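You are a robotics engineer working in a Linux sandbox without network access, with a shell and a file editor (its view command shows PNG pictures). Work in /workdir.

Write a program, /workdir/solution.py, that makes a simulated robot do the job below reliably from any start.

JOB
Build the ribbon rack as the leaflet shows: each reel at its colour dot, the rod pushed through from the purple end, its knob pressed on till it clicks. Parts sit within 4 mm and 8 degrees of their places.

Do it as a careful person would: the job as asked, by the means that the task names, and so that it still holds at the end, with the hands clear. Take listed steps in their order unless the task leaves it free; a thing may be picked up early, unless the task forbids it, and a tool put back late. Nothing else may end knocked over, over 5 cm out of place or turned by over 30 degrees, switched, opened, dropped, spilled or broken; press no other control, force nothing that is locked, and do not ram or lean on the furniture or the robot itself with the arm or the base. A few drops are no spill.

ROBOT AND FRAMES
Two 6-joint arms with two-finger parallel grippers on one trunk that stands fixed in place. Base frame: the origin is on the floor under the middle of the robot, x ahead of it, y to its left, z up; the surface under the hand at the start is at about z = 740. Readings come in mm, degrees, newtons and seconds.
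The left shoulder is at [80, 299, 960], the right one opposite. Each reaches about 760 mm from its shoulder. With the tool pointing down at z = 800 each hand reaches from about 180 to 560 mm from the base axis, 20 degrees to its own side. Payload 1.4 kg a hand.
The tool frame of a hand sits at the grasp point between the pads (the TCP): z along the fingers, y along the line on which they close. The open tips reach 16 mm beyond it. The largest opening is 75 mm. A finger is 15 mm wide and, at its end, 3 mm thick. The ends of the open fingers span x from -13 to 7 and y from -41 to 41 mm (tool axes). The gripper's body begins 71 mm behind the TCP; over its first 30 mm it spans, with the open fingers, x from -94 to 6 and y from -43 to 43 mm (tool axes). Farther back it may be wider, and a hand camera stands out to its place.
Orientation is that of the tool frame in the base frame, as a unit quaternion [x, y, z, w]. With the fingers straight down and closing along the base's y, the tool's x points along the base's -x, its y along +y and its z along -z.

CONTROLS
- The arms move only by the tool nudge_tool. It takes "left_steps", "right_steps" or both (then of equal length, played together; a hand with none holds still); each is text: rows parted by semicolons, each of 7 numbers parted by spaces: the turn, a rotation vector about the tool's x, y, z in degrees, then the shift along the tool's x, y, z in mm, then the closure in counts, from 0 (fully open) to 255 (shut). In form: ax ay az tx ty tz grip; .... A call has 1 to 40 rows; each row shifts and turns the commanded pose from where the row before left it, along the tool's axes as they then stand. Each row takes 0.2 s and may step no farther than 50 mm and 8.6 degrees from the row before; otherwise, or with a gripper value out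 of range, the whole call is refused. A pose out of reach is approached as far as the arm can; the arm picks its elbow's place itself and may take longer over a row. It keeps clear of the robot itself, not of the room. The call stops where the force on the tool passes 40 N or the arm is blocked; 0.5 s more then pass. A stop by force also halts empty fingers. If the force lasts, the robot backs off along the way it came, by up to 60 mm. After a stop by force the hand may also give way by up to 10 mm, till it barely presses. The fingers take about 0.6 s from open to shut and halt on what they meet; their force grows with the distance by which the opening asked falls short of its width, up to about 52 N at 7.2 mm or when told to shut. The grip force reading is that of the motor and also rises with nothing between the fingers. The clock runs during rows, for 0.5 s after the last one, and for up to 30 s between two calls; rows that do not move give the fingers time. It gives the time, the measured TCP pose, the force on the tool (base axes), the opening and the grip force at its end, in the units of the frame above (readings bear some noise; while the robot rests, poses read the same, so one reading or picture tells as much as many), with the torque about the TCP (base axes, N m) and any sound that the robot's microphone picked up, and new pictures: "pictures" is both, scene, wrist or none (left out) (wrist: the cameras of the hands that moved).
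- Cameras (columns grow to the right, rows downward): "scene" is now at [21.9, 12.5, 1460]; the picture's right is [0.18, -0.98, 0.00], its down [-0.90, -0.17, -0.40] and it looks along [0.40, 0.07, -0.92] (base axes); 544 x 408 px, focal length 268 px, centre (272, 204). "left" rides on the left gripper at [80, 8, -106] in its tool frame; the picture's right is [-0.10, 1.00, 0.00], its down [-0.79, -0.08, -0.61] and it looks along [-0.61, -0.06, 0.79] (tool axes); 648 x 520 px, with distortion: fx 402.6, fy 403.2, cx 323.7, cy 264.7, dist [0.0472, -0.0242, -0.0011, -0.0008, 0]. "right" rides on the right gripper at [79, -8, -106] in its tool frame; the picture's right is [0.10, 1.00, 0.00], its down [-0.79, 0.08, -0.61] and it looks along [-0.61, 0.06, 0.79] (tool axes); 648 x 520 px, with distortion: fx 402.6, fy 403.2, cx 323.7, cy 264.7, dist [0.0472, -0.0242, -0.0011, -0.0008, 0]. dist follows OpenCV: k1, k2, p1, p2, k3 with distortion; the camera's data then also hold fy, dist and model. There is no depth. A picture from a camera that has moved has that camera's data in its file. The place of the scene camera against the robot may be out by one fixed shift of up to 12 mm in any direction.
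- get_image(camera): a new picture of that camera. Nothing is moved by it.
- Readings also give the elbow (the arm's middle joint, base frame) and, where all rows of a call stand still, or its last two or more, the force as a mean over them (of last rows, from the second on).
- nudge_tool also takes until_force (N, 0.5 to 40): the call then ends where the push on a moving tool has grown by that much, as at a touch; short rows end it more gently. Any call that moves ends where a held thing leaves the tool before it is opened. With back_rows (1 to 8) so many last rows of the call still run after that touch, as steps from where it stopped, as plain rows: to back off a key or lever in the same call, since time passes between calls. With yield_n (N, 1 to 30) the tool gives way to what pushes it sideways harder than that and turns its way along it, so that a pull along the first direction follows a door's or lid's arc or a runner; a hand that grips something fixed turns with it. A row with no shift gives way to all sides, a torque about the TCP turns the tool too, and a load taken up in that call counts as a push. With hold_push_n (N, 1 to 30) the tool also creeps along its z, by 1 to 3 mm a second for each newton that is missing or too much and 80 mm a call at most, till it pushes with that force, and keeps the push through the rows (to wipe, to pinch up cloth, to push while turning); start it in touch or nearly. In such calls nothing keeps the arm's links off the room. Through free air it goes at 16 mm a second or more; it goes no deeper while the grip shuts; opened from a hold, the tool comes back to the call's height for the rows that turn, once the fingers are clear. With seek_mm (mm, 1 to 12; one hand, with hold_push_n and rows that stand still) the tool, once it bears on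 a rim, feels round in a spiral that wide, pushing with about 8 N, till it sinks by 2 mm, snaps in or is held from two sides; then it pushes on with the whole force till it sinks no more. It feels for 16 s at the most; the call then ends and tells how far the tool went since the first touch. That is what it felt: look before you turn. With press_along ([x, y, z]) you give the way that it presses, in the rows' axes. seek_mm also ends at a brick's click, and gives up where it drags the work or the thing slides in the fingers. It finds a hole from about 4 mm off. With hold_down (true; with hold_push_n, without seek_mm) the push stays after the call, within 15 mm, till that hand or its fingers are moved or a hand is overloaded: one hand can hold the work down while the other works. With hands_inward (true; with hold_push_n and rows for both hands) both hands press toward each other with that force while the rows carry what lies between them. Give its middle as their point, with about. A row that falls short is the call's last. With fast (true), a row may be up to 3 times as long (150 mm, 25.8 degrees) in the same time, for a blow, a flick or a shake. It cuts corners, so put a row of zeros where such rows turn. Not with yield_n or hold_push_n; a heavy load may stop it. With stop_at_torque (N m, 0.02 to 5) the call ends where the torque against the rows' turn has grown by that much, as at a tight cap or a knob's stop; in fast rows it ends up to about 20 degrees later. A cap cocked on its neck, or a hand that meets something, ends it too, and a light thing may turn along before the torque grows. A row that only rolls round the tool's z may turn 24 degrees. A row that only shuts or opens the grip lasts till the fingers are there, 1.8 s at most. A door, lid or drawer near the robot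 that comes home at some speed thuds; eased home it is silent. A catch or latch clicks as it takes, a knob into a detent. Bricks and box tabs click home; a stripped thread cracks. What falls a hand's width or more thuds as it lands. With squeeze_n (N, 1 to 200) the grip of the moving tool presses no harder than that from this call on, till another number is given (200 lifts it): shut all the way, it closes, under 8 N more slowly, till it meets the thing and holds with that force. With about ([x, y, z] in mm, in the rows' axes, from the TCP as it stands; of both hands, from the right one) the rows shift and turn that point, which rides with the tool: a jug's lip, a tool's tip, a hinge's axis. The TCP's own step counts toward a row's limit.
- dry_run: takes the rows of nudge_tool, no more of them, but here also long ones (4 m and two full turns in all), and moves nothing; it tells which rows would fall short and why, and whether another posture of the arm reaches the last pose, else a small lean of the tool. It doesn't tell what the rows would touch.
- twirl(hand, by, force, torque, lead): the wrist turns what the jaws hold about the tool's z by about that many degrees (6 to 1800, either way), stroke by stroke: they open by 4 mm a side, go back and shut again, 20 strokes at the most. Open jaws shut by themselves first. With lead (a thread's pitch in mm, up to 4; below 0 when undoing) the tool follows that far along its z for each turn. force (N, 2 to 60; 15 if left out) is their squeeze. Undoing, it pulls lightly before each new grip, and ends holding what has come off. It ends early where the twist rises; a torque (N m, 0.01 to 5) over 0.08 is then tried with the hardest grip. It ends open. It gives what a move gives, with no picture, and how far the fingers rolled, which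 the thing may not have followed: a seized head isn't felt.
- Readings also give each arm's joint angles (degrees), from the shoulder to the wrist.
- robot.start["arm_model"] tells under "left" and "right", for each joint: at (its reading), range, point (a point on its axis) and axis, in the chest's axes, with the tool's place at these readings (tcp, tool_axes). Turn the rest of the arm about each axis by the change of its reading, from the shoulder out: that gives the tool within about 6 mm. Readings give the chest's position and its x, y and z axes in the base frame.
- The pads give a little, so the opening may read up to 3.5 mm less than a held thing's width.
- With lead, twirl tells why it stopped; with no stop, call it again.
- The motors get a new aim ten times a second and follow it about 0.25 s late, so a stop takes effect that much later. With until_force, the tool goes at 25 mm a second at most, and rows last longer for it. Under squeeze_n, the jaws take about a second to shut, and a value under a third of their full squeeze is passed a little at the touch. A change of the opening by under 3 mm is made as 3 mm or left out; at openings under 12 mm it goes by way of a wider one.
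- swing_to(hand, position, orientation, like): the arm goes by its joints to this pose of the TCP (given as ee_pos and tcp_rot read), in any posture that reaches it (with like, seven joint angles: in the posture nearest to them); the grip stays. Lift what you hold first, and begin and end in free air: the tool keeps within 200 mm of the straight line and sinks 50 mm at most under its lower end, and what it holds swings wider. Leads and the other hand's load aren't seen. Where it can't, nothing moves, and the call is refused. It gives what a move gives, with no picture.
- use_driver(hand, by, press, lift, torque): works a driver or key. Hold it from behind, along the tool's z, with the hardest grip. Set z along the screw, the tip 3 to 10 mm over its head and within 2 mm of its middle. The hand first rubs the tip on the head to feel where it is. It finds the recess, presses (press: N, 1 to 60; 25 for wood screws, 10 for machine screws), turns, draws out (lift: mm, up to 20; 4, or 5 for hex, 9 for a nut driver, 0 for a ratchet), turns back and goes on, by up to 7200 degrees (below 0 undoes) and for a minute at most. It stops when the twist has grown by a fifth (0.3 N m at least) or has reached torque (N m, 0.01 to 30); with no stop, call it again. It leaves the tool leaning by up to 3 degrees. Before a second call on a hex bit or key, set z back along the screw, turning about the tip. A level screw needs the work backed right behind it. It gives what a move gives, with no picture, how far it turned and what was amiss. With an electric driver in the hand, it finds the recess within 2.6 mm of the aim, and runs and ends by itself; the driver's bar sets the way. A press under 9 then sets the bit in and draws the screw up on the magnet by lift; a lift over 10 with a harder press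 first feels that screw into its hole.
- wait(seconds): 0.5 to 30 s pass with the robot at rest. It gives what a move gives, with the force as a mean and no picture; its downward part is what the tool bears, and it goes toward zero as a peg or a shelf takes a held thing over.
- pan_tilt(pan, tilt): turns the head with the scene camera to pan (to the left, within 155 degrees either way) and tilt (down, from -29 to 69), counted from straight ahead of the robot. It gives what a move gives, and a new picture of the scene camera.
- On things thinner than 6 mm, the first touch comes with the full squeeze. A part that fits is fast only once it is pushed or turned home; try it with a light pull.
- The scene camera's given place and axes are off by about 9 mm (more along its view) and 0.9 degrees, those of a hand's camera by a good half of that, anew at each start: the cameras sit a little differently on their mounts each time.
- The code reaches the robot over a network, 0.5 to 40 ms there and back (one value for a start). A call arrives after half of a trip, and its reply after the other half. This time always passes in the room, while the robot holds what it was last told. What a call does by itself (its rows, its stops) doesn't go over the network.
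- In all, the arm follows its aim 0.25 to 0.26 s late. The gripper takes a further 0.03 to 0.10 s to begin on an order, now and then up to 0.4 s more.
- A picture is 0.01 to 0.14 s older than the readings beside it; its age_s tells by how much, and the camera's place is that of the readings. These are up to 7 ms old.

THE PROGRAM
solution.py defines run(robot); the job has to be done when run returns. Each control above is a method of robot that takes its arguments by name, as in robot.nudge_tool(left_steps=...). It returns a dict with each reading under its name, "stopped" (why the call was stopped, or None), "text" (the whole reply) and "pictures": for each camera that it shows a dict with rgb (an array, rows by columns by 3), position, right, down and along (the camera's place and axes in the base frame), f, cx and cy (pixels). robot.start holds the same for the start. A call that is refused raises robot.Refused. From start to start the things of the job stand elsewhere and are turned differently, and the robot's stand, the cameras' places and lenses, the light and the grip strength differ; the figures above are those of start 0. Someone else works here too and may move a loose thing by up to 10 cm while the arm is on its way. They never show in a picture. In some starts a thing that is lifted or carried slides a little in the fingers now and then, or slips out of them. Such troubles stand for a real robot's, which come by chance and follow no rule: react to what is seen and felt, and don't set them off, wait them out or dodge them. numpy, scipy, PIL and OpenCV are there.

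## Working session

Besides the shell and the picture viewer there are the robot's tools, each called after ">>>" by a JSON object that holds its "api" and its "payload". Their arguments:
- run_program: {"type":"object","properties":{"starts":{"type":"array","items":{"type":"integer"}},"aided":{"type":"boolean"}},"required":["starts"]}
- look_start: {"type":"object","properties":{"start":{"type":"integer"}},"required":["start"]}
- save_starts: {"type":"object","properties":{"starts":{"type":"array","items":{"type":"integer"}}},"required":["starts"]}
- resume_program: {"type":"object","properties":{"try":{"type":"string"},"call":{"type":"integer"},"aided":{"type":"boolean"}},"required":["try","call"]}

Start 0 reads:
time: 0.0
left_ee_pos: [322.6, 282.3, 968.2]
left_tcp_rot: [0.001, 1.0, 0.004, 0.001]
left_wrist_force: [-0.3, -0.7, 0.1]
left_ft_torque: [-0.02, 0.0, -0.03]
left_gripper_width: 75.0
left_grasp_force: 0.0
left_joint angles: [3.5, 7.6, 0.0, 99.1, 73.2, 90.4, 3.4]
left_elbow: [114.9, 297.1, 1222.0]
right_ee_pos: [269.2, -66.6, 1008.4]
right_tcp_rot: [-0.001, 1.0, 0.005, 0.012]
right_wrist_force: [-0.2, 0.1, 0.1]
right_ft_torque: [0.0, -0.03, 0.04]
right_gripper_width: 75.0
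right_grasp_force: 0.1
right_joint angles: [42.9, 15.1, 0.0, 80.7, 82.8, 90.5, 42.8]
right_elbow: [125.0, -238.9, 1215.1]
chest position: [-0.1, -0.0, 960.2]
chest axes: [[1.0, 0.0, 0.0], [0.0, 1.0, 0.0], [0.0, 0.0, 1.0]]
head pan, tilt: [10.4, 66.3]
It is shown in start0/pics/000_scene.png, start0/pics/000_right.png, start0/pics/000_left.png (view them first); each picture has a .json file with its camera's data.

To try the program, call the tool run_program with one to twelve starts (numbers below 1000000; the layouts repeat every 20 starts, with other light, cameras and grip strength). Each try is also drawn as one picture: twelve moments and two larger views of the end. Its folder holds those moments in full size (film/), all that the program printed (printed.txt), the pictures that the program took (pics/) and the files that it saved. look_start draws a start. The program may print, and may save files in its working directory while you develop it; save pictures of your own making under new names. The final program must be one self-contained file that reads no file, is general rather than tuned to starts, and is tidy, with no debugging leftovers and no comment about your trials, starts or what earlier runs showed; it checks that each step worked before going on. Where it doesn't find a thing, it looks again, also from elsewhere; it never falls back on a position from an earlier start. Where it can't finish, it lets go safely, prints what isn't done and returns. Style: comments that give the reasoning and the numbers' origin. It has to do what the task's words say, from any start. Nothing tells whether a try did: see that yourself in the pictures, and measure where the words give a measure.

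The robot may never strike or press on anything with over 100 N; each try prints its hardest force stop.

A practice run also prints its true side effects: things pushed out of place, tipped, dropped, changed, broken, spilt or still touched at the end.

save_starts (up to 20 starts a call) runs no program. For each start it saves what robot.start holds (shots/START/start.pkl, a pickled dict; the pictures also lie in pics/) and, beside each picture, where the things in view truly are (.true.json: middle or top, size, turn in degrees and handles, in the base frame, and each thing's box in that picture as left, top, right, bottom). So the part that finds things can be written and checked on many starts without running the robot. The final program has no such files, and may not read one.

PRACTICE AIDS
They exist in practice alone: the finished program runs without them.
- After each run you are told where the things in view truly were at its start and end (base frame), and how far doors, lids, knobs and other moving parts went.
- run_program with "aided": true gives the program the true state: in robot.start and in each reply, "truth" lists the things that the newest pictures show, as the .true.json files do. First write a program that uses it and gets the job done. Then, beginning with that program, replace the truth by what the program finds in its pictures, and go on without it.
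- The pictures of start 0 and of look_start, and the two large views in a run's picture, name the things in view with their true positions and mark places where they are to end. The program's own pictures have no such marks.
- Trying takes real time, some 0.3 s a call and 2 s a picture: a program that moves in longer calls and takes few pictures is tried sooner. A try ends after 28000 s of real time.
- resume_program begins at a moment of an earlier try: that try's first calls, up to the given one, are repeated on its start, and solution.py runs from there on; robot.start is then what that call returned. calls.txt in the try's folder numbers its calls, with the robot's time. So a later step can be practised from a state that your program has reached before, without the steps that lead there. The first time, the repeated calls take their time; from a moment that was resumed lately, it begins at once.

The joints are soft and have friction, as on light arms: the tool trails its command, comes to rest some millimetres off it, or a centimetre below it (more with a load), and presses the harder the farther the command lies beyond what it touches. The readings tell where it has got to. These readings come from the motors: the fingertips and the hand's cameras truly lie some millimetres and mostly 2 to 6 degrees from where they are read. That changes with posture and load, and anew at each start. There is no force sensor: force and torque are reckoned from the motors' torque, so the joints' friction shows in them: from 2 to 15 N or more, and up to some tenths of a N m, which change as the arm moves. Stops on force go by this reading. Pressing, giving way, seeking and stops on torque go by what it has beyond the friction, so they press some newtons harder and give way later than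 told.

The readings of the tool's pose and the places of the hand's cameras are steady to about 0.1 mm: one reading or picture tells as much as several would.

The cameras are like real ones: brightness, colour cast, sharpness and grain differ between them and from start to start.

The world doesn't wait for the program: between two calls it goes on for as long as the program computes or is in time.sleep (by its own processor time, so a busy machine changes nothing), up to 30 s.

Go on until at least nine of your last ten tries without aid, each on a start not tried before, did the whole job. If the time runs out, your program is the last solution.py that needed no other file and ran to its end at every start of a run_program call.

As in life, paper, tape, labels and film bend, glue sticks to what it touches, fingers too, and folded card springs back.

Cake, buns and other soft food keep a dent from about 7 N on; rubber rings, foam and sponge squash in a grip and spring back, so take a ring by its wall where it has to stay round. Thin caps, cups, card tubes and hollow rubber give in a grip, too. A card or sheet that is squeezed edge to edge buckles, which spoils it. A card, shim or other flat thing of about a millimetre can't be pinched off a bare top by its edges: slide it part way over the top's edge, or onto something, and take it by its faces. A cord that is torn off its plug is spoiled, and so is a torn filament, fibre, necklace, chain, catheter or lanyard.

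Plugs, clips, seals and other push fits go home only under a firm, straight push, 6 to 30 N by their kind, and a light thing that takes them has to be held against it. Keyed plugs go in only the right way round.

```bash
cd /workdir && ls -laR . | head -50 && cat start0/pics/*.json
```

```text
.:
total 16
drwxr-xr-x  4 agent agent 4096 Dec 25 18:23 .
drwxr-xr-x 22 root  root  4096 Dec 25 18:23 ..
drwxr-xr-x  2 agent agent 4096 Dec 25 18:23 pics
drwxr-xr-x  3 agent agent 4096 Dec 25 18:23 start0

./pics:
total 8
drwxr-xr-x 2 agent agent 4096 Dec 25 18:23 .
drwxr-xr-x 4 agent agent 4096 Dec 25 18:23 ..

./start0:
total 12
drwxr-xr-x 3 agent agent 4096 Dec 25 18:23 .
drwxr-xr-x 4 agent agent 4096 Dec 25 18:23 ..
drwxr-xr-x 2 agent agent 4096 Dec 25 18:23 pics

./start0/pics:
total 1076
drwxr-xr-x 2 agent agent   4096 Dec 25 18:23 .
drwxr-xr-x 3 agent agent   4096 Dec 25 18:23 ..
-rw-r--r-- 1 agent agent    276 Jan  1  1970 000_left.json
-rw-r--r-- 1 agent agent 359856 Jan  1  1970 000_left.png
-rw-r--r-- 1 agent agent    274 Jan  1  1970 000_right.json
-rw-r--r-- 1 agent agent 391912 Jan  1  1970 000_right.png
-rw-r--r-- 1 agent agent    193 Jan  1  1970 000_scene.json
-rw-r--r-- 1 agent agent 327308 Jan  1  1970 000_scene.png
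{"position": [241.8, 289.3, 1074.8], "right": [0.0993, 0.995, 0.0059], "down": [0.7861, -0.0821, 0.6126], "along": [0.6101, -0.0563, -0.7904], "f": 402.6, "cx": 323.7, "cy": 264.7, "fy": 403.2, "dist": [0.0472, -0.0242, -0.0011, -0.0008, 0], "model": "radial", "age_s": 0.037}{"position": [188.0, -75.0, 1111.8], "right": [-0.0999, 0.995, 0.0079], "down": [0.7726, 0.0725, 0.6308], "along": [0.627, 0.0692, -0.7759], "f": 402.6, "cx": 323.7, "cy": 264.7, "fy": 403.2, "dist": [0.0472, -0.0242, -0.0011, -0.0008, 0], "model": "radial", "age_s": 0.038}{"position": [21.9, 12.5, 1460.0], "right": [0.1804, -0.9836, 0.0], "down": [-0.9006, -0.1652, -0.402], "along": [0.3954, 0.0725, -0.9156], "f": 268.1, "cx": 272.0, "cy": 204.0, "age_s": 0.045}
```

View /workdir/start0/pics/000_scene.png

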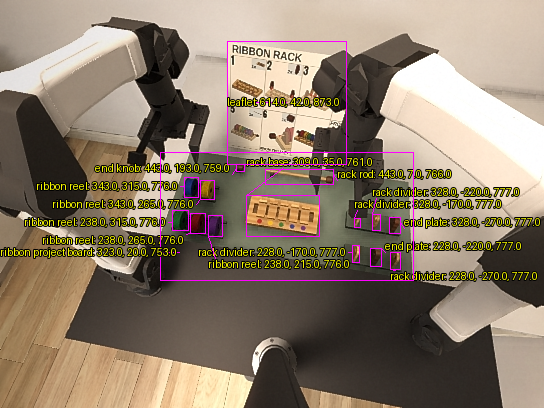

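View /workdir/start0/pics/000_right.png

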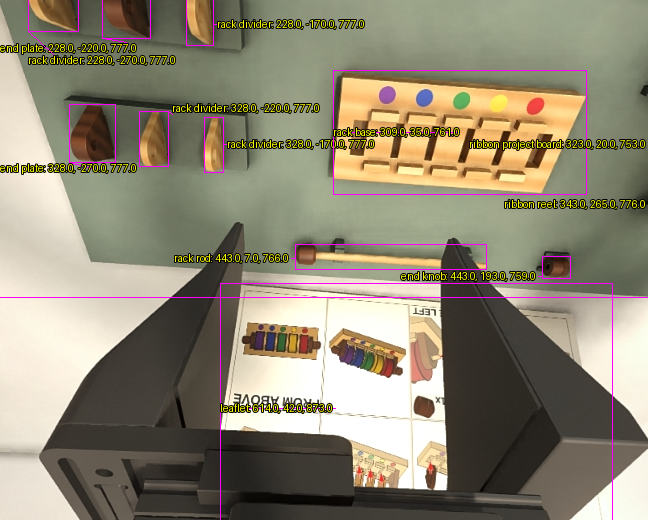

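View /workdir/start0/pics/000_left.png

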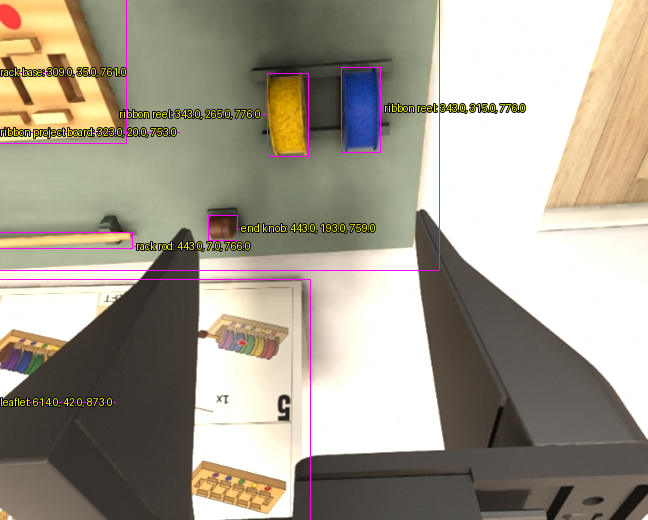

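>>> {"api": "save_starts", "payload": {"starts": [0,1,2,3,4,5,6,7,8,9,10,11,12,13,14,15,16,17,18,19]}}

```text
shots/0: start.pkl, pics/000_scene.true.json, pics/000_right.true.json, pics/000_left.true.json
shots/1: start.pkl, pics/000_scene.true.json, pics/000_right.true.json, pics/000_left.true.json
shots/2: start.pkl, pics/000_scene.true.json, pics/000_right.true.json, pics/000_left.true.json
shots/3: start.pkl, pics/000_scene.true.json, pics/000_right.true.json, pics/000_left.true.json
shots/4: start.pkl, pics/000_scene.true.json, pics/000_right.true.json, pics/000_left.true.json
shots/5: start.pkl, pics/000_scene.true.json, pics/000_right.true.json, pics/000_left.true.json
shots/6: start.pkl, pics/000_scene.true.json, pics/000_right.true.json, pics/000_left.true.json
shots/7: start.pkl, pics/000_scene.true.json, pics/000_right.true.json, pics/000_left.true.json
shots/8: start.pkl, pics/000_scene.true.json, pics/000_right.true.json, pics/000_left.true.json
shots/9: start.pkl, pics/000_scene.true.json, pics/000_right.true.json, pics/000_left.true.json
shots/10: start.pkl, pics/000_scene.true.json, pics/000_right.true.json, pics/000_left.true.json
shots/11: start.pkl, pics/000_scene.true.json, pics/000_right.true.json, pics/000_left.true.json
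shots/12: start.pkl, pics/000_scene.true.json, pics/000_right.true.json, pics/000_left.true.json
shots/13: start.pkl, pics/000_scene.true.json, pics/000_right.true.json, pics/000_left.true.json
shots/14: start.pkl, pics/000_scene.true.json, pics/000_right.true.json, pics/000_left.true.json
shots/15: start.pkl, pics/000_scene.true.json, pics/000_right.true.json, pics/000_left.true.json
shots/16: start.pkl, pics/000_scene.true.json, pics/000_right.true.json, pics/000_left.true.json
shots/17: start.pkl, pics/000_scene.true.json, pics/000_right.true.json, pics/000_left.true.json
shots/18: start.pkl, pics/000_scene.true.json, pics/000_right.true.json, pics/000_left.true.json
shots/19: start.pkl, pics/000_scene.true.json, pics/000_right.true.json, pics/000_left.true.json
```

```bash
cd /workdir && ls -R shots | head -40; nproc; free -g; python3 -c "import cv2, numpy, scipy; print(cv2.__version__, numpy.__version__, scipy.__version__)"; python3 --version; pip list 2>/dev/null
```

```text
shots:
0
1
10
11
12
13
14
15
16
17
18
19
2
3
4
5
6
7
8
9

shots/0:
pics
start.pkl

shots/0/pics:
000_left.json
000_left.png
000_left.true.json
000_right.json
000_right.png
000_right.true.json
000_scene.json
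000_scene.png
000_scene.true.json

shots/1:
pics
start.pkl
2
               total        used        free      shared  buff/cache   available
Mem:               3           0           3           0           0           3
Swap:              0           0           0
4.12.0 2.3.5 1.16.1
Python 3.13.15
```

```bash
cd /workdir && cat shots/0/pics/000_scene.true.json; echo; python3 -c "
import pickle
s=pickle.load(open('shots/0/start.pkl','rb'))
for k,v in s.items():
    if k=='pictures':
        for c,p in v.items(): print(c,{a:(b.shape if hasattr(b,'shape') else b) for a,b in p.items()})
    else: print(k,v)
"
```

```text
{"time_s": 0.0, "things": [{"name": "rack divider", "centre": [228.0, -170.0, 777.0], "size": [6.0, 46.0, 54.0], "yaw": -90.0, "tilt": 0, "foot_top_z": [750.0, 804.0], "box": [352, 245, 359, 262]}, {"name": "end plate", "centre": [228.0, -220.0, 777.0], "size": [12.0, 46.0, 54.0], "yaw": -90.0, "tilt": 0, "foot_top_z": [750.0, 804.0], "box": [370, 248, 381, 266]}, {"name": "rack divider", "centre": [228.0, -270.0, 777.0], "size": [6.0, 46.0, 54.0], "yaw": -90.0, "tilt": 0, "foot_top_z": [750.0, 804.0], "box": [390, 252, 400, 269]}, {"name": "rack divider", "centre": [328.0, -170.0, 777.0], "size": [6.0, 46.0, 54.0], "yaw": -90.0, "tilt": 0, "foot_top_z": [750.0, 804.0], "box": [354, 218, 360, 227]}, {"name": "rack divider", "centre": [328.0, -220.0, 777.0], "size": [6.0, 46.0, 54.0], "yaw": -90.0, "tilt": 0, "foot_top_z": [750.0, 804.0], "box": [372, 214, 380, 230]}, {"name": "end plate", "centre": [328.0, -270.0, 777.0], "size": [12.0, 46.0, 54.0], "yaw": -90.0, "tilt": 0, "foot_top_z": [750.0, 804.0], "box": [389, 217, 400, 233]}, {"name": "ribbon reel", "centre": [238.0, 265.0, 776.0], "size": [54.0, 54.0, 22.0], "yaw": 179.0, "tilt": 90, "foot_top_z":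 [749.0, 803.0], "box": [190, 213, 205, 233]}, {"name": "ribbon reel", "centre": [343.0, 265.0, 776.0], "size": [54.0, 54.0, 22.0], "yaw": 178.0, "tilt": 90, "foot_top_z": [749.0, 803.0], "box": [200, 180, 214, 199]}, {"name": "ribbon reel", "centre": [238.0, 315.0, 776.0], "size": [54.0, 54.0, 22.0], "yaw": 179.0, "tilt": 90, "foot_top_z": [749.0, 803.0], "box": [172, 210, 188, 230]}, {"name": "ribbon reel", "centre": [343.0, 315.0, 776.0], "size": [54.0, 54.0, 22.0], "yaw": 178.0, "tilt": 90, "foot_top_z": [749.0, 803.0], "box": [184, 177, 198, 197]}, {"name": "ribbon reel", "centre": [238.0, 215.0, 776.0], "size": [54.0, 54.0, 22.0], "yaw": 178.0, "tilt": 90, "foot_top_z": [749.0, 803.0], "box": [208, 215, 222, 236]}, {"name": "rack rod", "centre": [443.0, 7.0, 766.0], "size": [22.0, 22.0, 208.0], "yaw": 0.0, "tilt": 90, "foot_top_z": [753.0, 779.0], "box": [265, 169, 333, 184]}, {"name": "end knob", "centre": [443.0, 193.0, 759.0], "size": [22.0, 22.0, 22.0], "yaw": -93.0, "tilt": 90, "foot_top_z": [748.0, 770.0], "box": [236, 164, 244, 171]}, {"name": "rack base", "centre": [309.0, 35.0, 761.0], "size": [200.0, 88.0, 27.0], "yaw": -90.0, "tilt": 0, "foot_top_z": [748.0, 775.0], "box": [246, 195, 319, 236]}, {"name": "ribbon project board", "centre": [323.0, 20.0, 753.0], "size": [700.0, 330.0, 26.0], "yaw": -90.0, "tilt": 0, "foot_top_z": [740.0, 766.0], "box": [160, 152, 413, 280]}, {"name": "leaflet", "centre": [614.0, 42.0, 873.0], "size": [420.0, 193.0, 265.0], "yaw": -92.0, "tilt": 0, "foot_top_z": [740.0, 1005.0], "box": [227, 41, 346, 164]}]}
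stopped None
text time: 0.0
left_ee_pos: [322.6, 282.3, 968.2]
left_tcp_rot: [0.001, 1.0, 0.004, 0.001]
left_wrist_force: [-0.3, -0.7, 0.1]
left_ft_torque: [-0.02, 0.0, -0.03]
left_gripper_width: 75.0
left_grasp_force: 0.0
left_joint angles: [3.5, 7.6, 0.0, 99.1, 73.2, 90.4, 3.4]
left_elbow: [114.9, 297.1, 1222.0]
right_ee_pos: [269.2, -66.6, 1008.4]
right_tcp_rot: [-0.001, 1.0, 0.005, 0.012]
right_wrist_force: [-0.2, 0.1, 0.1]
right_ft_torque: [0.0, -0.03, 0.04]
right_gripper_width: 75.0
right_grasp_force: 0.1
right_joint angles: [42.9, 15.1, 0.0, 80.7, 82.8, 90.5, 42.8]
right_elbow: [125.0, -238.9, 1215.1]
chest position: [-0.1, -0.0, 960.2]
chest axes: [[1.0, 0.0, 0.0], [0.0, 1.0, 0.0], [0.0, 0.0, 1.0]]
head pan, tilt: [10.4, 66.3]
time 0.0
left_ee_pos [322.6, 282.3, 968.2]
left_tcp_rot [0.001, 1.0, 0.004, 0.001]
left_wrist_force [-0.3, -0.7, 0.1]
left_ft_torque [-0.02, 0.0, -0.03]
left_gripper_width 75.0
left_grasp_force 0.0
left_joint angles [3.5, 7.6, 0.0, 99.1, 73.2, 90.4, 3.4]
left_elbow [114.9, 297.1, 1222.0]
right_ee_pos [269.2, -66.6, 1008.4]
right_tcp_rot [-0.001, 1.0, 0.005, 0.012]
right_wrist_force [-0.2, 0.1, 0.1]
right_ft_torque [0.0, -0.03, 0.04]
right_gripper_width 75.0
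right_grasp_force 0.1
right_joint angles [42.9, 15.1, 0.0, 80.7, 82.8, 90.5, 42.8]
right_elbow [125.0, -238.9, 1215.1]
chest position [-0.1, -0.0, 960.2]
chest axes [[1.0, 0.0, 0.0], [0.0, 1.0, 0.0], [0.0, 0.0, 1.0]]
head pan, tilt [10.4, 66.3]
scene {'position': (3,), 'right': (3,), 'down': (3,), 'along': (3,), 'f': 268.1, 'cx': 272.0, 'cy': 204.0, 'age_s': 0.045, 'rgb': (408, 544, 3)}
right {'position': (3,), 'right': (3,), 'down': (3,), 'along': (3,), 'f': 402.6, 'cx': 323.7, 'cy': 264.7, 'fy': 403.2, 'dist': (5,), 'model': 'radial', 'age_s': 0.038, 'rgb': (520, 648, 3)}
left {'position': (3,), 'right': (3,), 'down': (3,), 'along': (3,), 'f': 402.6, 'cx': 323.7, 'cy': 264.7, 'fy': 403.2, 'dist': (5,), 'model': 'radial', 'age_s': 0.037, 'rgb': (520, 648, 3)}
arm_model {'left': {'at': [3.53, 7.59, 0.0, 99.12, 73.18, 90.36, 3.42], 'range': [[-148.0, 173.0], [-88.0, 118.0], [0.0, 0.0], [2.0, 175.0], [-88.0, 88.0], [2.0, 178.0], [-118.0, 118.0]], 'point': [[60.0, 300.0, -40.9], [80.0, 298.7, 0.0], [80.0, 298.7, 0.0], [114.8, 296.6, 261.7], [366.2, 281.1, 248.7], [405.8, 278.7, 174.8], [366.4, 281.3, 139.4]], 'axis': [[0.0, 0.0, -1.0], [0.0616, 0.9981, 0.0], [0.0, 0.0, 0.0], [0.0616, 0.9981, 0.0], [0.0616, 0.9981, 0.0], [0.9981, -0.0616, 0.0018], [-0.0022, -0.0062, 1.0]], 'slides': [False, False, False, False, False, False, False], 'tcp': [322.7, 282.2, 8.3], 'tool_axes': [[-1.0, 0.002, -0.0022], [0.002, 1.0, 0.0062], [0.0022, 0.0062, -1.0]]}, 'right': {'at': [42.92, 15.14, 0.0, 80.68, 82.76, 90.46, 42.79], 'range': [[-148.0, 173.0], [-88.0, 118.0], [0.0, 0.0], [2.0, 175.0], [-88.0, 88.0], [2.0, 178.0], [-118.0, 118.0]], 'point': [[60.0, -300.0, -40.9], [74.6, -286.4, 0.0], [74.6, -286.4, 0.0], [125.1, -239.4, 254.8], [308.0, -69.3, 289.7], [338.3, -41.1, 216.7], [310.2, -67.7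, 180.4]], 'axis': [[0.0, 0.0, 1.0], [-0.681, 0.7322, 0.0], [0.0, 0.0, 0.0], [-0.681, 0.7322, 0.0], [-0.681, 0.7322, 0.0], [-0.732, -0.6808, -0.0247], [0.0236, 0.011, -0.9997]], 'slides': [False, False, False, False, False, False, False], 'tcp': [269.3, -66.3, 48.4], 'tool_axes': [[-0.9997, -0.0022, -0.0236], [-0.0024, 0.9999, 0.0109], [0.0236, 0.011, -0.9997]]}}
```

```bash
cd /workdir && python3 -c "
import cv2,numpy as np
ims=[cv2.imread(f'shots/{i}/pics/000_scene.png') for i in range(20)]
for j in range(2):
    rows=[np.hstack([cv2.resize(im[20:330,110:470],None,fx=1.3,fy=1.3) for im in ims[j*10+r*4:min(j*10+r*4+4,j*10+10)]]+[np.zeros((403,468,3),np.uint8)]*(2 if r==2 else 0)) for r in range(3)]
    cv2.imwrite(f'pics/all{j}.png',np.vstack(rows))
"
```

```text
(no output)
```

View /workdir/pics/all0.png

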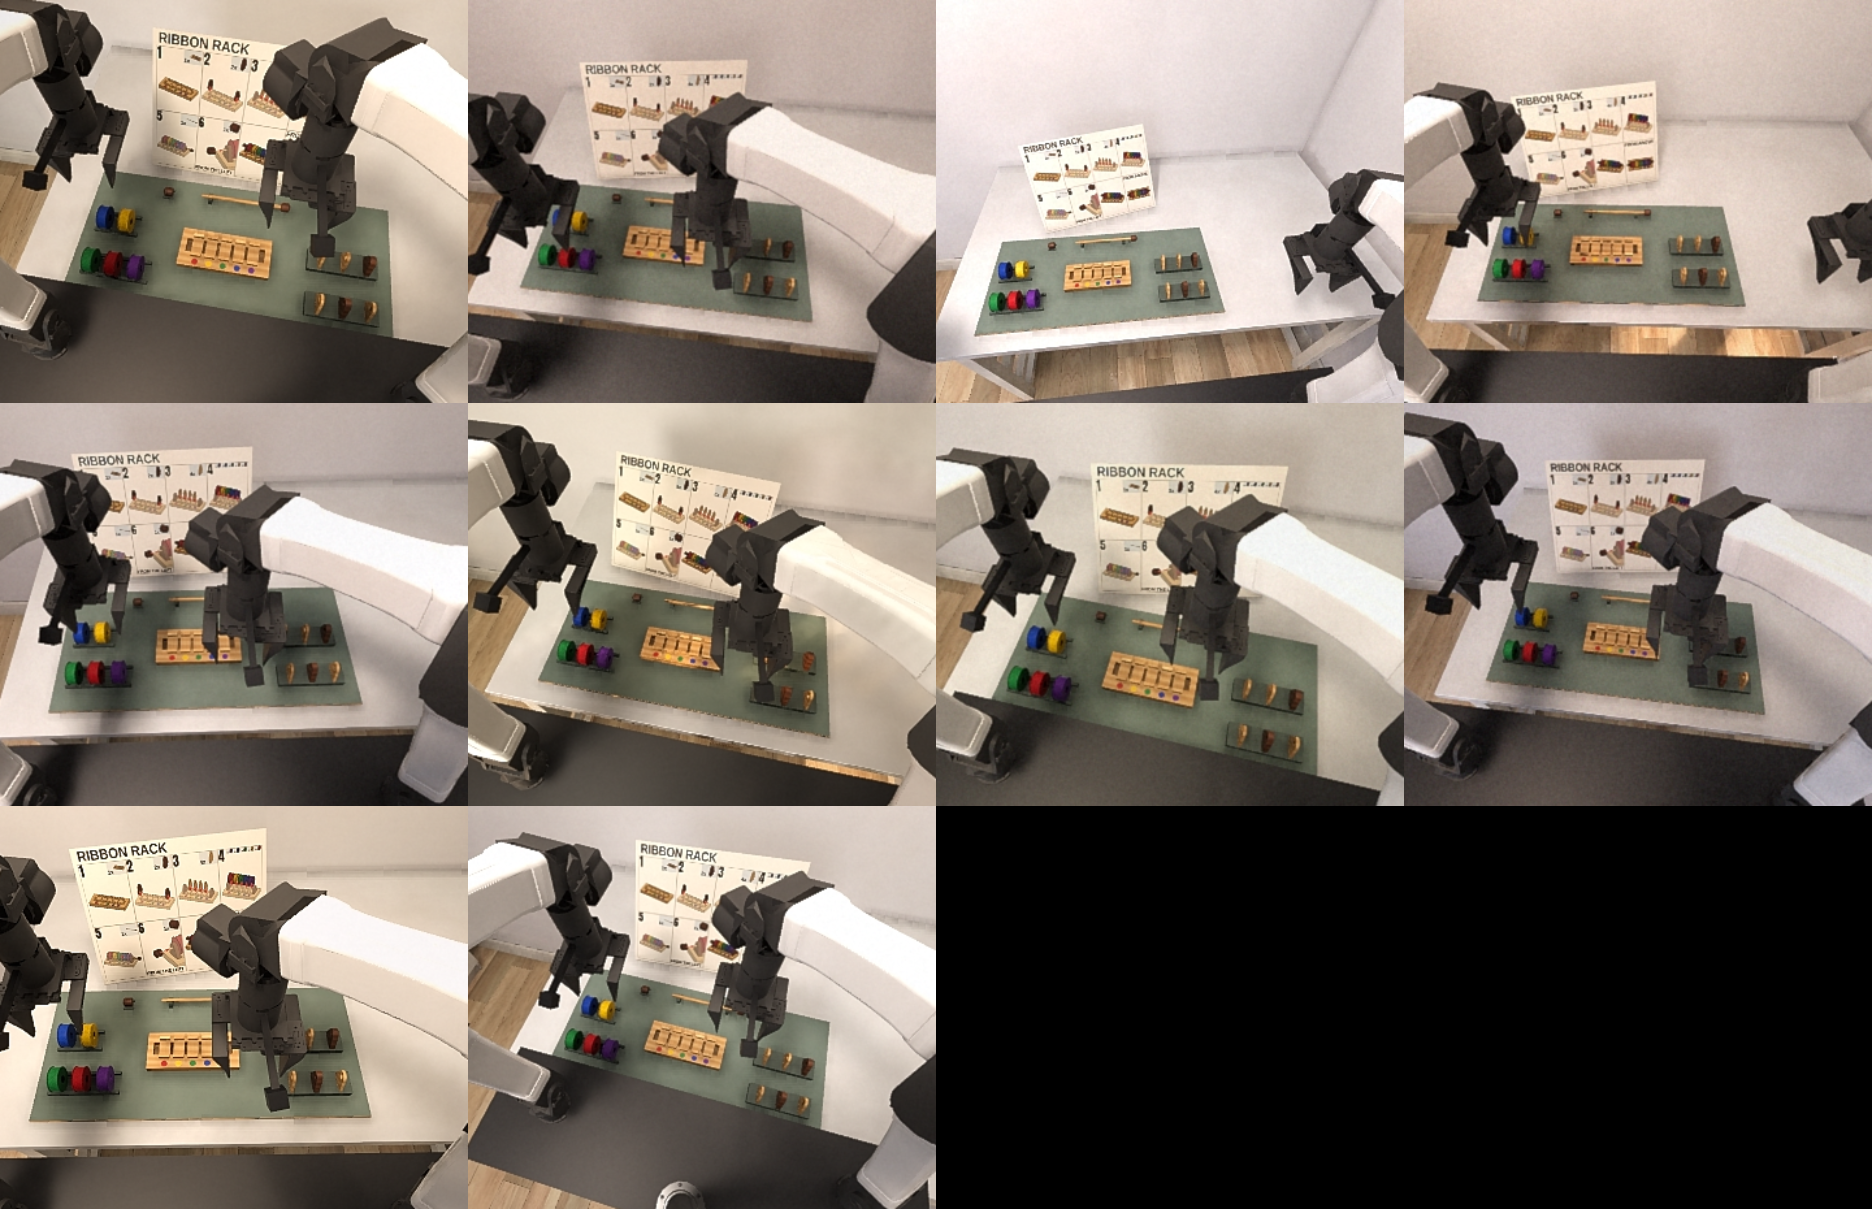

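```bash
cd /workdir && python3 -c "
import json,pickle
for i in range(20):
    t=json.load(open(f'shots/{i}/pics/000_scene.true.json'))['things']
    s=pickle.load(open(f'shots/{i}/start.pkl','rb'))
    print(i, s['left_ee_pos'], s['right_ee_pos'], s['head pan, tilt'], s['chest position'], s['pictures']['scene']['f'])
    print('   ','; '.join(f\"{x['name'].split()[-1][:4]} {x['centre'][0]:.0f},{x['centre'][1]:.0f},{x['centre'][2]:.0f} {x['yaw']:.0f}\" for x in t))
"
```

```text
0 [322.6, 282.3, 968.2] [269.2, -66.6, 1008.4] [10.4, 66.3] [-0.1, -0.0, 960.2] 268.1
    divi 228,-170,777 -90; plat 228,-220,777 -90; divi 228,-270,777 -90; divi 328,-170,777 -90; divi 328,-220,777 -90; plat 328,-270,777 -90; reel 238,265,776 179; reel 343,265,776 178; reel 238,315,776 179; reel 343,315,776 178; reel 238,215,776 178; rod 443,7,766 0; knob 443,193,759 -93; base 309,35,761 -90; boar 323,20,753 -90; leaf 614,42,873 -92
1 [274.0, 278.6, 967.7] [274.0, -7.3, 969.1] [6.8, 60.7] [0.0, -0.0, 959.9] 231.2
    divi 328,-120,777 -90; plat 328,-170,777 -90; divi 328,-220,777 -90; divi 428,-170,777 -90; plat 428,-220,777 -90; reel 338,315,776 179; reel 443,315,776 178; reel 338,365,776 179; reel 443,365,776 178; reel 338,265,776 178; rod 543,57,766 0; knob 543,243,759 -93; base 409,85,761 -90; boar 423,70,753 -90
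2 [216.8, 505.3, 996.7] [294.8, -409.4, 967.5] [-5.9, 50.6] [-0.1, 0.0, 960.0] 211.5
    divi 428,-120,777 -90; plat 428,-170,777 -90; divi 428,-220,777 -90; divi 528,-120,777 -90; divi 528,-170,777 -90; plat 528,-220,777 -90; reel 438,315,776 179; reel 543,315,776 178; reel 438,365,776 179; reel 543,365,776 178; reel 438,265,776 178; rod 643,57,766 0
3 [334.0, 213.5, 999.1] [286.0, -426.0, 966.0] [1.2, 58.2] [-0.0, -0.1, 959.9] 222.7
    divi 378,-170,777 -90; plat 378,-220,777 -90; divi 378,-270,777 -90; divi 478,-170,777 -90; divi 478,-220,777 -90; plat 478,-270,777 -90; reel 388,265,776 179; reel 493,265,776 178; reel 388,315,776 179; reel 493,315,776 178; reel 388,215,776 178; rod 593,7,766 0; knob 593,193,759 -93; base 459,35,761 -90; boar 473,20,753 -90
4 [336.6, 206.5, 969.1] [269.9, -36.7, 969.3] [-1.7, 61.5] [0.1, -0.1, 960.0] 257.8
    divi 328,-170,777 -90; plat 328,-220,777 -90; divi 328,-270,777 -90; divi 428,-170,777 -90; divi 428,-220,777 -90; plat 428,-270,777 -90; reel 338,265,776 179; reel 443,265,776 178; reel 338,315,776 179; reel 443,315,776 178; reel 338,215,776 178; rod 543,7,766 0; knob 543,193,759 -93; base 409,35,761 -90; boar 423,20,753 -90; leaf 741,105,873 -88
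5 [308.3, 297.0, 1019.3] [271.4, -38.5, 968.7] [10.6, 60.8] [-0.1, 0.1, 960.1] 243.0
    divi 328,-120,777 -90; plat 328,-170,777 -90; divi 328,-220,777 -90; divi 428,-120,777 -90; divi 428,-170,777 -90; plat 428,-220,777 -90; reel 338,315,776 179; reel 443,315,776 178; reel 338,365,776 179; reel 443,365,776 178; reel 338,265,776 178; rod 543,57,766 0; knob 543,243,759 -93; boar 423,70,753 -90; base 409,85,761 -90
6 [296.9, 295.3, 967.8] [271.9, -4.1, 969.5] [13.8, 61.4] [-0.0, 0.1, 959.9] 265.5
    divi 228,-120,777 -90; plat 228,-170,777 -90; divi 228,-220,777 -90; divi 328,-120,777 -90; divi 328,-170,777 -90; plat 328,-220,777 -90; reel 238,315,776 179; reel 343,315,776 178; reel 238,365,776 179; reel 343,365,776 178; reel 238,265,776 178; rod 443,57,766 0; knob 443,243,759 -93; base 309,85,761 -90; boar 323,70,753 -90; leaf 653,84,873 -79
7 [304.6, 251.4, 1028.1] [264.2, -70.8, 992.2] [8.0, 61.6] [-0.0, -0.3, 959.9] 227.4
    divi 328,-170,777 -90; plat 328,-220,777 -90; divi 328,-270,777 -90; divi 428,-170,777 -90; divi 428,-220,777 -90; plat 428,-270,777 -90; reel 338,265,776 179; reel 443,265,776 178; reel 338,315,776 179; reel 443,315,776 178; reel 338,215,776 178; rod 543,7,766 0; knob 543,193,759 -93; base 409,35,761 -90; boar 423,20,753 -90
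8 [342.1, 246.5, 968.2] [261.9, -70.0, 968.4] [-1.7, 61.0] [0.1, 0.1, 960.1] 273.6
    divi 328,-170,777 -90; plat 328,-220,777 -90; divi 328,-270,777 -90; divi 428,-170,777 -90; divi 428,-220,777 -90; plat 428,-270,777 -90; reel 338,265,776 179; reel 443,265,776 178; reel 338,315,776 179; reel 443,315,776 178; reel 338,215,776 178; rod 543,7,766 0; knob 543,193,759 -93; base 409,35,761 -90; boar 423,20,753 -90; leaf 736,70,873 -81
9 [281.3, 272.3, 967.5] [273.6, -19.2, 969.7] [15.8, 67.4] [0.0, -0.2, 959.9] 221.1
    divi 228,-120,777 -90; plat 228,-170,777 -90; divi 228,-220,777 -90; divi 328,-120,777 -90; divi 328,-170,777 -90; plat 328,-220,777 -90; reel 238,315,776 179; reel 343,315,776 178; reel 238,365,776 179; reel 343,365,776 178; reel 238,265,776 178; rod 443,57,766 0; knob 443,243,759 -93; boar 323,70,753 -90; base 309,85,761 -90; leaf 660,109,873 -86
10 [310.2, 239.5, 967.2] [270.5, -26.6, 969.8] [10.7, 60.6] [-0.1, 0.0, 960.0] 208.7
    divi 328,-120,777 -90; plat 328,-170,777 -90; divi 328,-220,777 -90; divi 428,-170,777 -90; plat 428,-220,777 -90; reel 338,315,776 179; reel 443,315,776 178; reel 338,365,776 179; reel 443,365,776 178; reel 338,265,776 178; rod 543,57,766 0; knob 543,243,759 -93; base 409,85,761 -90; boar 423,70,753 -90
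11 [325.0, 226.1, 990.6] [322.7, -88.6, 969.2] [-0.3, 56.2] [-0.2, 0.2, 959.9] 257.9
    divi 428,-170,777 -90; plat 428,-220,777 -90; divi 428,-270,777 -90; divi 528,-170,777 -90; plat 528,-270,777 -90; reel 438,265,776 179; reel 543,265,776 178; reel 438,315,776 179; reel 543,315,776 178; reel 438,215,776 178; rod 643,7,766 0; knob 643,193,759 -93; base 509,35,761 -90; boar 523,20,753 -90
12 [218.9, 509.5, 968.1] [294.5, -408.1, 965.2] [7.3, 62.1] [-0.0, -0.3, 960.0] 250.7
    divi 428,-120,777 -90; plat 428,-170,777 -90; divi 428,-220,777 -90; divi 528,-120,777 -90; divi 528,-170,777 -90; plat 528,-220,777 -90; reel 438,315,776 179; reel 543,315,776 178; reel 438,365,776 179; reel 543,365,776 178; reel 438,265,776 178; rod 643,57,766 0; knob 643,243,759 -93
13 [344.3, 251.1, 968.4] [270.5, -27.3, 991.1] [11.0, 61.6] [0.0, -0.0, 959.9] 232.4
    divi 328,-120,777 -90; plat 328,-170,777 -90; divi 328,-220,777 -90; divi 428,-120,777 -90; divi 428,-170,777 -90; plat 428,-220,777 -90; reel 338,315,776 179; reel 443,315,776 178; reel 338,365,776 179; reel 443,365,776 178; reel 338,265,776 178; rod 543,57,766 0; knob 543,243,759 -93; base 409,85,761 -90; boar 423,70,753 -90; leaf 742,93,873 -85
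14 [299.1, 255.6, 967.3] [271.4, -22.5, 969.7] [10.8, 61.0] [-0.1, 0.2, 959.9] 274.8
    divi 328,-120,777 -90; plat 328,-170,777 -90; divi 328,-220,777 -90; divi 428,-120,777 -90; divi 428,-170,777 -90; plat 428,-220,777 -90; reel 338,315,776 179; reel 443,315,776 178; reel 338,365,776 179; reel 443,365,776 178; reel 338,265,776 178; rod 543,57,766 0; knob 543,243,759 -93; base 409,85,761 -90; boar 423,70,753 -90
15 [339.8, 203.8, 968.5] [271.3, -37.1, 969.3] [3.8, 61.2] [0.1, -0.1, 959.9] 215.0
    divi 328,-170,777 -90; plat 328,-220,777 -90; divi 328,-270,777 -90; divi 428,-170,777 -90; divi 428,-220,777 -90; plat 428,-270,777 -90; reel 338,265,776 179; reel 443,265,776 178; reel 338,315,776 179; reel 443,315,776 178; reel 338,215,776 178; rod 543,7,766 0; knob 543,193,759 -93; base 409,35,761 -90; boar 423,20,753 -90
16 [354.0, 286.3, 969.3] [297.8, -403.2, 965.8] [-4.4, 52.1] [-0.2, 0.1, 959.9] 225.5
    divi 378,-120,777 -90; plat 378,-170,777 -90; divi 378,-220,777 -90; divi 478,-120,777 -90; divi 478,-170,777 -90; plat 478,-220,777 -90; reel 388,315,776 179; reel 493,315,776 178; reel 388,365,776 179; reel 493,365,776 178; reel 388,265,776 178; rod 593,57,766 0; knob 593,243,759 -93; base 459,85,761 -90; boar 473,70,753 -90
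17 [309.8, 246.8, 967.9] [272.4, 5.4, 969.6] [6.1, 63.5] [-0.2, 0.0, 959.8] 272.3
    divi 278,-120,777 -90; plat 278,-170,777 -90; divi 278,-220,777 -90; divi 378,-120,777 -90; divi 378,-170,777 -90; plat 378,-220,777 -90; reel 288,315,776 179; reel 393,315,776 178; reel 288,365,776 179; reel 393,365,776 178; reel 288,265,776 178; rod 493,57,766 0; knob 493,243,759 -93; base 359,85,761 -90; boar 373,70,753 -90; leaf 702,44,873 -99
18 [343.1, 195.5, 968.6] [322.1, -89.3, 969.3] [-1.6, 55.6] [-0.0, -0.1, 960.0] 225.6
    divi 328,-170,777 -90; plat 328,-220,777 -90; divi 328,-270,777 -90; divi 428,-170,777 -90; divi 428,-220,777 -90; plat 428,-270,777 -90; reel 338,265,776 179; reel 443,265,776 178; reel 338,315,776 179; reel 443,315,776 178; reel 338,215,776 178; rod 543,7,766 0; knob 543,193,759 -93; boar 423,20,753 -90; base 409,35,761 -90
19 [319.9, 232.8, 969.5] [267.2, -60.1, 968.9] [12.6, 68.2] [-0.1, -0.1, 960.0] 211.8
    divi 228,-170,777 -90; plat 228,-220,777 -90; divi 228,-270,777 -90; divi 328,-170,777 -90; divi 328,-220,777 -90; plat 328,-270,777 -90; reel 238,265,776 179; reel 343,265,776 178; reel 238,315,776 179; reel 343,315,776 178; reel 238,215,776 178; rod 443,7,766 0; knob 443,193,759 -93; base 309,35,761 -90; boar 323,20,753 -90; leaf 622,-56,873 -91
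```

```bash
mkdir -p /workdir/dev && cd /workdir && cat > dev/basic.py <<'EOF'
import numpy as np, cv2, time
from scipy.spatial.transform import Rotation as Rot

def pose(r, h):
    return np.array(r[h+'_ee_pos'], float), Rot.from_quat(r[h+'_tcp_rot']).as_matrix()
DOWN = np.diag([-1., 1., -1.])
def rows_to(p0, R0, p1, R1, grip, step=40., astep=8.):
    rv = Rot.from_matrix(R0.T @ R1).as_rotvec()
    n = int(max(1, np.ceil(np.linalg.norm(p1-p0)/step), np.ceil(np.degrees(np.linalg.norm(rv))/astep)))
    out = []; R = R0
    for i in range(n):
        d = R.T @ ((p1-p0)/n)
        out.append(' '.join(f'{v:.3f}' for v in [*np.degrees(rv/n), *d]) + f' {grip}')
        R = R @ Rot.from_rotvec(rv/n).as_matrix()
    return out
def Ry(a): return Rot.from_euler('y', a, degrees=True).as_matrix()
def Rz(a): return Rot.from_euler('z', a, degrees=True).as_matrix()
def Rx(a): return Rot.from_euler('x', a, degrees=True).as_matrix()
EOF
cat dev/basic.py > solution.py && cat >> solution.py <<'EOF'
def run(robot):
    r = robot.start
    print([a for a in dir(robot) if not a.startswith('_')])
    print(r.get('truth'))
    def go(h, p, R, pics='wrist', grip=0):
        nonlocal r
        p0, R0 = pose(r, h)
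        r = robot.nudge_tool(**{h+'_steps': ';'.join(rows_to(p0, R0, np.array(p, float), R, grip))}, pictures=pics)
        p1, R1 = pose(r, h)
        print(h, p, '->', p1, np.degrees(Rot.from_matrix(R.T@R1).as_rotvec()).round(1), r['stopped'], r[h+'_wrist_force'])
    go('right', [420, 42, 1010], Ry(-15) @ DOWN)
    print(r['text'])
    go('right', [450, -40, 1030], Ry(-20) @ DOWN)
    go('right', [450, 100, 1030], Ry(-20) @ DOWN)
    go('right', [450, 100, 930], Ry(-20) @ DOWN)
    go('right', [450, 0, 930], Ry(-20) @ DOWN)
    go('right', [450, -80, 930], Ry(-20) @ DOWN)
    go('right', [330, 35, 850], DOWN)
    go('right', [330, 35, 830], Ry(25)@DOWN)
    go('right', [330, -220, 860], DOWN)
    go('left', [330, 270, 860], DOWN)
    go('left', [443, 193, 820], DOWN)
    go('right', [443, -60, 830], DOWN)
    print(r.get('truth'))
EOF
```

```text
(no output)
```

>>> {"api": "run_program", "payload": {"starts": [0], "aided": true}}

```text
start 0: the program ran to its end; ended at 15 s after 12 calls; force stops 0; side effects: none; picture: runs/002_start0/film.png
truly, at the start (base frame, mm): rack divider middle [228.0, -170.0, 777.0], turned -90.0 degrees; end plate middle [228.0, -220.0, 777.0], turned -90.0 degrees; rack divider middle [228.0, -270.0, 777.0], turned -90.0 degrees; rack divider middle [328.0, -170.0, 777.0], turned -90.0 degrees; rack divider middle [328.0, -220.0, 777.0], turned -90.0 degrees; end plate middle [328.0, -270.0, 777.0], turned -90.0 degrees; ribbon reel middle [238.0, 265.0, 776.0], turned 179.0 degrees; ribbon reel middle [343.0, 265.0, 776.0], turned 178.0 degrees; ribbon reel middle [238.0, 315.0, 776.0], turned 179.0 degrees; ribbon reel middle [343.0, 315.0, 776.0], turned 178.0 degrees; ribbon reel middle [238.0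, 215.0, 776.0], turned 178.0 degrees; rack rod middle [443.0, 7.0, 766.0], turned 0.0 degrees; end knob middle [443.0, 193.0, 759.0], turned -93.0 degrees; rack base middle [309.0, 35.0, 761.0], turned -90.0 degrees; ribbon project board middle [323.0, 20.0, 753.0], turned -90.0 degrees; leaflet middle [614.0, 42.0, 873.0], turned -92.0 degrees
truly, at the end (base frame, mm): rack divider middle [228.0, -170.0, 777.0], turned -90.0 degrees; end plate middle [228.0, -220.0, 777.0], turned -90.0 degrees; rack divider middle [228.0, -270.0, 777.0], turned -90.0 degrees; rack divider middle [328.0, -170.0, 777.0], turned -90.0 degrees; rack divider middle [328.0, -220.0, 777.0], turned -90.0 degrees; end plate middle [328.0, -270.0, 777.0], turned -90.0 degrees; ribbon reel middle [238.0, 265.0, 776.0], turned 179.0 degrees; ribbon reel middle [343.0, 265.0, 776.0], turned 178.0 degrees; ribbon reel middle [238.0, 315.0, 776.0], turned 179.0 degrees; ribbon reel middle [343.0, 315.0, 776.0], turned 178.0 degrees; ribbon reel middle [238.0, 215.0, 776.0], turned 178.0 degrees; rack rod middle [443.0, 7.0, 766.0], turned 0.0 degrees; end knob middle [443.0, 193.0, 759.0], turned -93.0 degrees; ribbon project board middle [323.0, 20.0, 753.0], turned -90.0 degrees; rack base middle [309.0, 35.0, 761.0], turned -90.0 degrees; leaflet middle [614.0, 42.0, 873.0], turned -92.0 degrees
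60] -> [333.3 268.8 866.7] [-0.2 -0.8  0.2] None [-0.9, 0.3, -0.4]
left [443, 193, 820] -> [436.5 195.9 815.6] [-0.1  0.5 -0.2] None [-1.7, 0.3, -0.2]
right [443, -60, 830] -> [444.1 -61.7 836.3] [-0.6 -1.  -0.3] None [-2.1, -1.1, 0.4]
[{'name': 'rack divider', 'centre': [228.0, -170.0, 777.0], 'size': [6.0, 46.0, 54.0], 'yaw': -90.0, 'tilt': 0, 'foot_top_z': [750.0, 804.0]}, {'name': 'end plate', 'centre': [228.0, -220.0, 777.0], 'size': [12.0, 46.0, 54.0], 'yaw': -90.0, 'tilt': 0, 'foot_top_z': [750.0, 804.0]}, {'name': 'rack divider', 'centre': [228.0, -270.0, 777.0], 'size': [6.0, 46.0, 54.0], 'yaw': -90.0, 'tilt': 0, 'foot_top_z': [750.0, 804.0]}, {'name': 'rack divider', 'centre': [328.0, -170.0, 777.0], 'size': [6.0, 46.0, 54.0], 'yaw': -90.0, 'tilt': 0, 'foot_top_z': [750.0, 804.0]}, {'name': 'rack divider', 'centre': [328.0, -220.0, 777.0], 'size': [6.0, 46.0, 54.0], 'yaw': -90.0, 'tilt': 0, 'foot_top_z': [750.0, 804.0]}, {'name': 'end plate', 'centre': [328.0, -270.0, 777.0], 'size': [12.0, 46.0, 54.0], 'yaw': -90.0, 'tilt': 0, 'foot_top_z': [750.0, 804.0]}, {'name': 'ribbon reel', 'centre': [238.0, 265.0, 776.0], 'size': [54.0, 54.0, 22.0], 'yaw': 179.0, 'tilt': 90, 'foot_top_z': [749.0, 803.0]}, {'name': 'ribbon reel', 'centre': [343.0, 265.0, 776.0], 'size': [54.0, 54.0, 22.0], 'yaw': 178.0, 'tilt': 90, 'foot_top_z': [749.0, 803.0]}, {'name': 'ribbon reel', 'centre': [238.0, 315.0, 776.0], 'size': [54.0, 54.0, 22.0], 'yaw': 179.0, 'tilt': 90, 'foot_top_z': [749.0, 803.0]}, {'name': 'ribbon reel', 'centre': [343.0, 315.0, 776.0], 'size': [54.0, 54.0, 22.0], 'yaw': 178.0, 'tilt': 90, 'foot_top_z': [749.0, 803.0]}, {'name': 'ribbon reel', 'centre': [238.0, 215.0, 776.0], 'size': [54.0, 54.0, 22.0], 'yaw': 178.0, 'tilt': 90, 'foot_top_z': [749.0, 803.0]}, {'name':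 'rack rod', 'centre': [443.0, 7.0, 766.0], 'size': [22.0, 22.0, 208.0], 'yaw': 0.0, 'tilt': 90, 'foot_top_z': [753.0, 779.0]}, {'name': 'end knob', 'centre': [443.0, 193.0, 759.0], 'size': [22.0, 22.0, 22.0], 'yaw': -93.0, 'tilt': 90, 'foot_top_z': [748.0, 770.0]}, {'name': 'ribbon project board', 'centre': [323.0, 20.0, 753.0], 'size': [700.0, 330.0, 26.0], 'yaw': -90.0, 'tilt': 0, 'foot_top_z': [740.0, 766.0]}, {'name': 'rack base', 'centre': [309.0, 35.0, 761.0], 'size': [200.0, 88.0, 27.0], 'yaw': -90.0, 'tilt': 0, 'foot_top_z': [748.0, 775.0]}, {'name': 'leaflet', 'centre': [614.0, 42.0, 873.0], 'size': [420.0, 193.0, 265.0], 'yaw': -92.0, 'tilt': 0, 'foot_top_z': [740.0, 1005.0]}]
```

```bash
cd /workdir && ls -R runs/002_start0 | head -80; cut -c1-400 runs/002_start0/printed.txt; cat runs/002_start0/calls.txt | cut -c1-200
```

```text
runs/002_start0:
calls.txt
film
film.png
pics
printed.txt
solution.py

runs/002_start0/film:
00_0s.png
01_0s.png
02_6s.png
03_6s.png
04_6s.png
05_6s.png
06_12s.png
07_12s.png
08_12s.png
09_12s.png
10_15s.png
11_15s.png

runs/002_start0/pics:
000_left.json
000_left.png
000_right.json
000_right.png
000_scene.json
000_scene.png
001_right.json
001_right.png
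002_right.json
002_right.png
003_right.json
003_right.png
004_right.json
004_right.png
005_right.json
005_right.png
006_right.json
006_right.png
008_right.json
008_right.png
009_right.json
009_right.png
010_right.json
010_right.png
011_left.json
011_left.png
013_left.json
013_left.png
014_right.json
014_right.png
['Refused', 'start']
[{'name': 'rack divider', 'centre': [228.0, -170.0, 777.0], 'size': [6.0, 46.0, 54.0], 'yaw': -90.0, 'tilt': 0, 'foot_top_z': [750.0, 804.0]}, {'name': 'end plate', 'centre': [228.0, -220.0, 777.0], 'size': [12.0, 46.0, 54.0], 'yaw': -90.0, 'tilt': 0, 'foot_top_z': [750.0, 804.0]}, {'name': 'rack divider', 'centre': [228.0, -270.0, 777.0], 'size': [6.0, 46.0, 54.0], 'yaw': -90.0, 'tilt': 0, 'foot_
right [420, 42, 1010] -> [ 349.8   -6.2 1009.7] [-1.2  6.1 -0.1] None [-1.7, -1.5, -2.0]
time: 1.2
left_ee_pos: [322.6, 282.6, 968.2]
left_tcp_rot: [0.001, 1.0, 0.004, 0.001]
left_wrist_force: [-0.4, -0.4, 0.2]
left_ft_torque: [0.01, 0.0, 0.03]
left_gripper_width: 75.0
left_grasp_force: 0.0
left_joint angles: [3.5, 7.6, 0.0, 99.1, 73.2, 90.4, 3.4]
left_elbow: [114.9, 297.1, 1222.0]
right_ee_pos: [349.8, -6.2, 1009.7]
right_tcp_rot: [-0.002, 0.997, 0.01, 0.078]
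right_wrist_force: [-1.7, -1.5, -2.0]
right_ft_torque: [0.02, 0.0, 0.01]
right_gripper_width: 75.0
right_grasp_force: 0.1
right_joint angles: [43.4, 35.8, 0.0, 49.5, 87.4, 95.3, 42.9]
right_elbow: [187.1, -180.1, 1173.9]
right hand out of reach, approached as far as the arm can: row 3 (row 3: joint 4 at its end (1 is at the shoulder); short by 10.0 mm and 1.0 degrees)
right joints allow a turn about the tool's z of: [70.0, 0.0]
chest position: [-0.1, -0.0, 960.2]
chest axes: [[1.0, 0.0, 0.0], [0.0, 1.0, 0.0], [0.0, 0.0, 1.0]]
head pan, tilt: [10.4, 66.3]
right [450, -40, 1030] -> [ 379.7  -12.8 1016.6] [-1.2  7.3  0.2] None [-0.2, 0.0, 0.3]
right [450, 100, 1030] -> [ 381.6  -13.2 1016.3] [-0.7  6.7  0.1] None [-0.6, -1.0, 0.1]
right [450, 100, 930] -> [408.6  28.8 985.1] [-1.4  3.4  0. ] None [-1.2, -2.4, -0.3]
right [450, 0, 930] -> [444.9   3.5 919.5] [0.9 1.5 0.1] None [2.3, 2.4, 0.0]
right [450, -80, 930] -> [455.6 -81.7 931.3] [ 0.8 -0.5 -0.1] None [1.7, 0.7, 0.3]
right [330, 35, 850] -> [333.3  28.  855.6] [-0.6 -1.1 -0.2] None [-1.5, -1.4, -0.6]
right [330, 35, 830] -> [326.4  37.3 835.1] [-0.4 -5.1 -0.3] None [-1.4, -2.2, 0.0]
right [330, -220, 860] -> [ 328.7 -218.5  856.5] [0.1 1.1 0.6] None [2.2, 0.1, -0.7]
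left [330, 270, 860] -> [333.3 268.8 866.7] [-0.2 -0.8  0.2] None [-0.9, 0.3, -0.4]
left [443, 193, 820] -> [436.5 195.9 815.6] [-0.1  0.5 -0.2] None [-1.7, 0.3, -0.2]
right [443, -60, 830] -> [444.1 -61.7 836.3] [-0.6 -1.  -0.3] None [-2.1, -1.1, 0.4]
[{'name': 'rack divider', 'centre': [228.0, -170.0, 777.0], 'size': [6.0, 46.0, 54.0], 'yaw': -90.0, 'tilt': 0, 'foot_top_z': [750.0, 804.0]}, {'name': 'end plate', 'centre': [228.0, -220.0, 777.0], 'size': [12.0, 46.0, 54.0], 'yaw': -90.0, 'tilt': 0, 'foot_top_z': [750.0, 804.0]}, {'name': 'rack divider', 'centre': [228.0, -270.0, 777.0], 'size': [6.0, 46.0, 54.0], 'yaw': -90.0, 'tilt': 0, 'foot_
1 1.2 s nudge_tool
2 2.1 s nudge_tool
3 2.8 s nudge_tool
4 3.7 s nudge_tool
5 4.7 s nudge_tool
6 5.8 s nudge_tool
7 7.5 s nudge_tool
8 8.8 s nudge_tool
9 10.7 s nudge_tool
10 12.0 s nudge_tool
11 13.3 s nudge_tool
12 14.8 s nudge_tool
```

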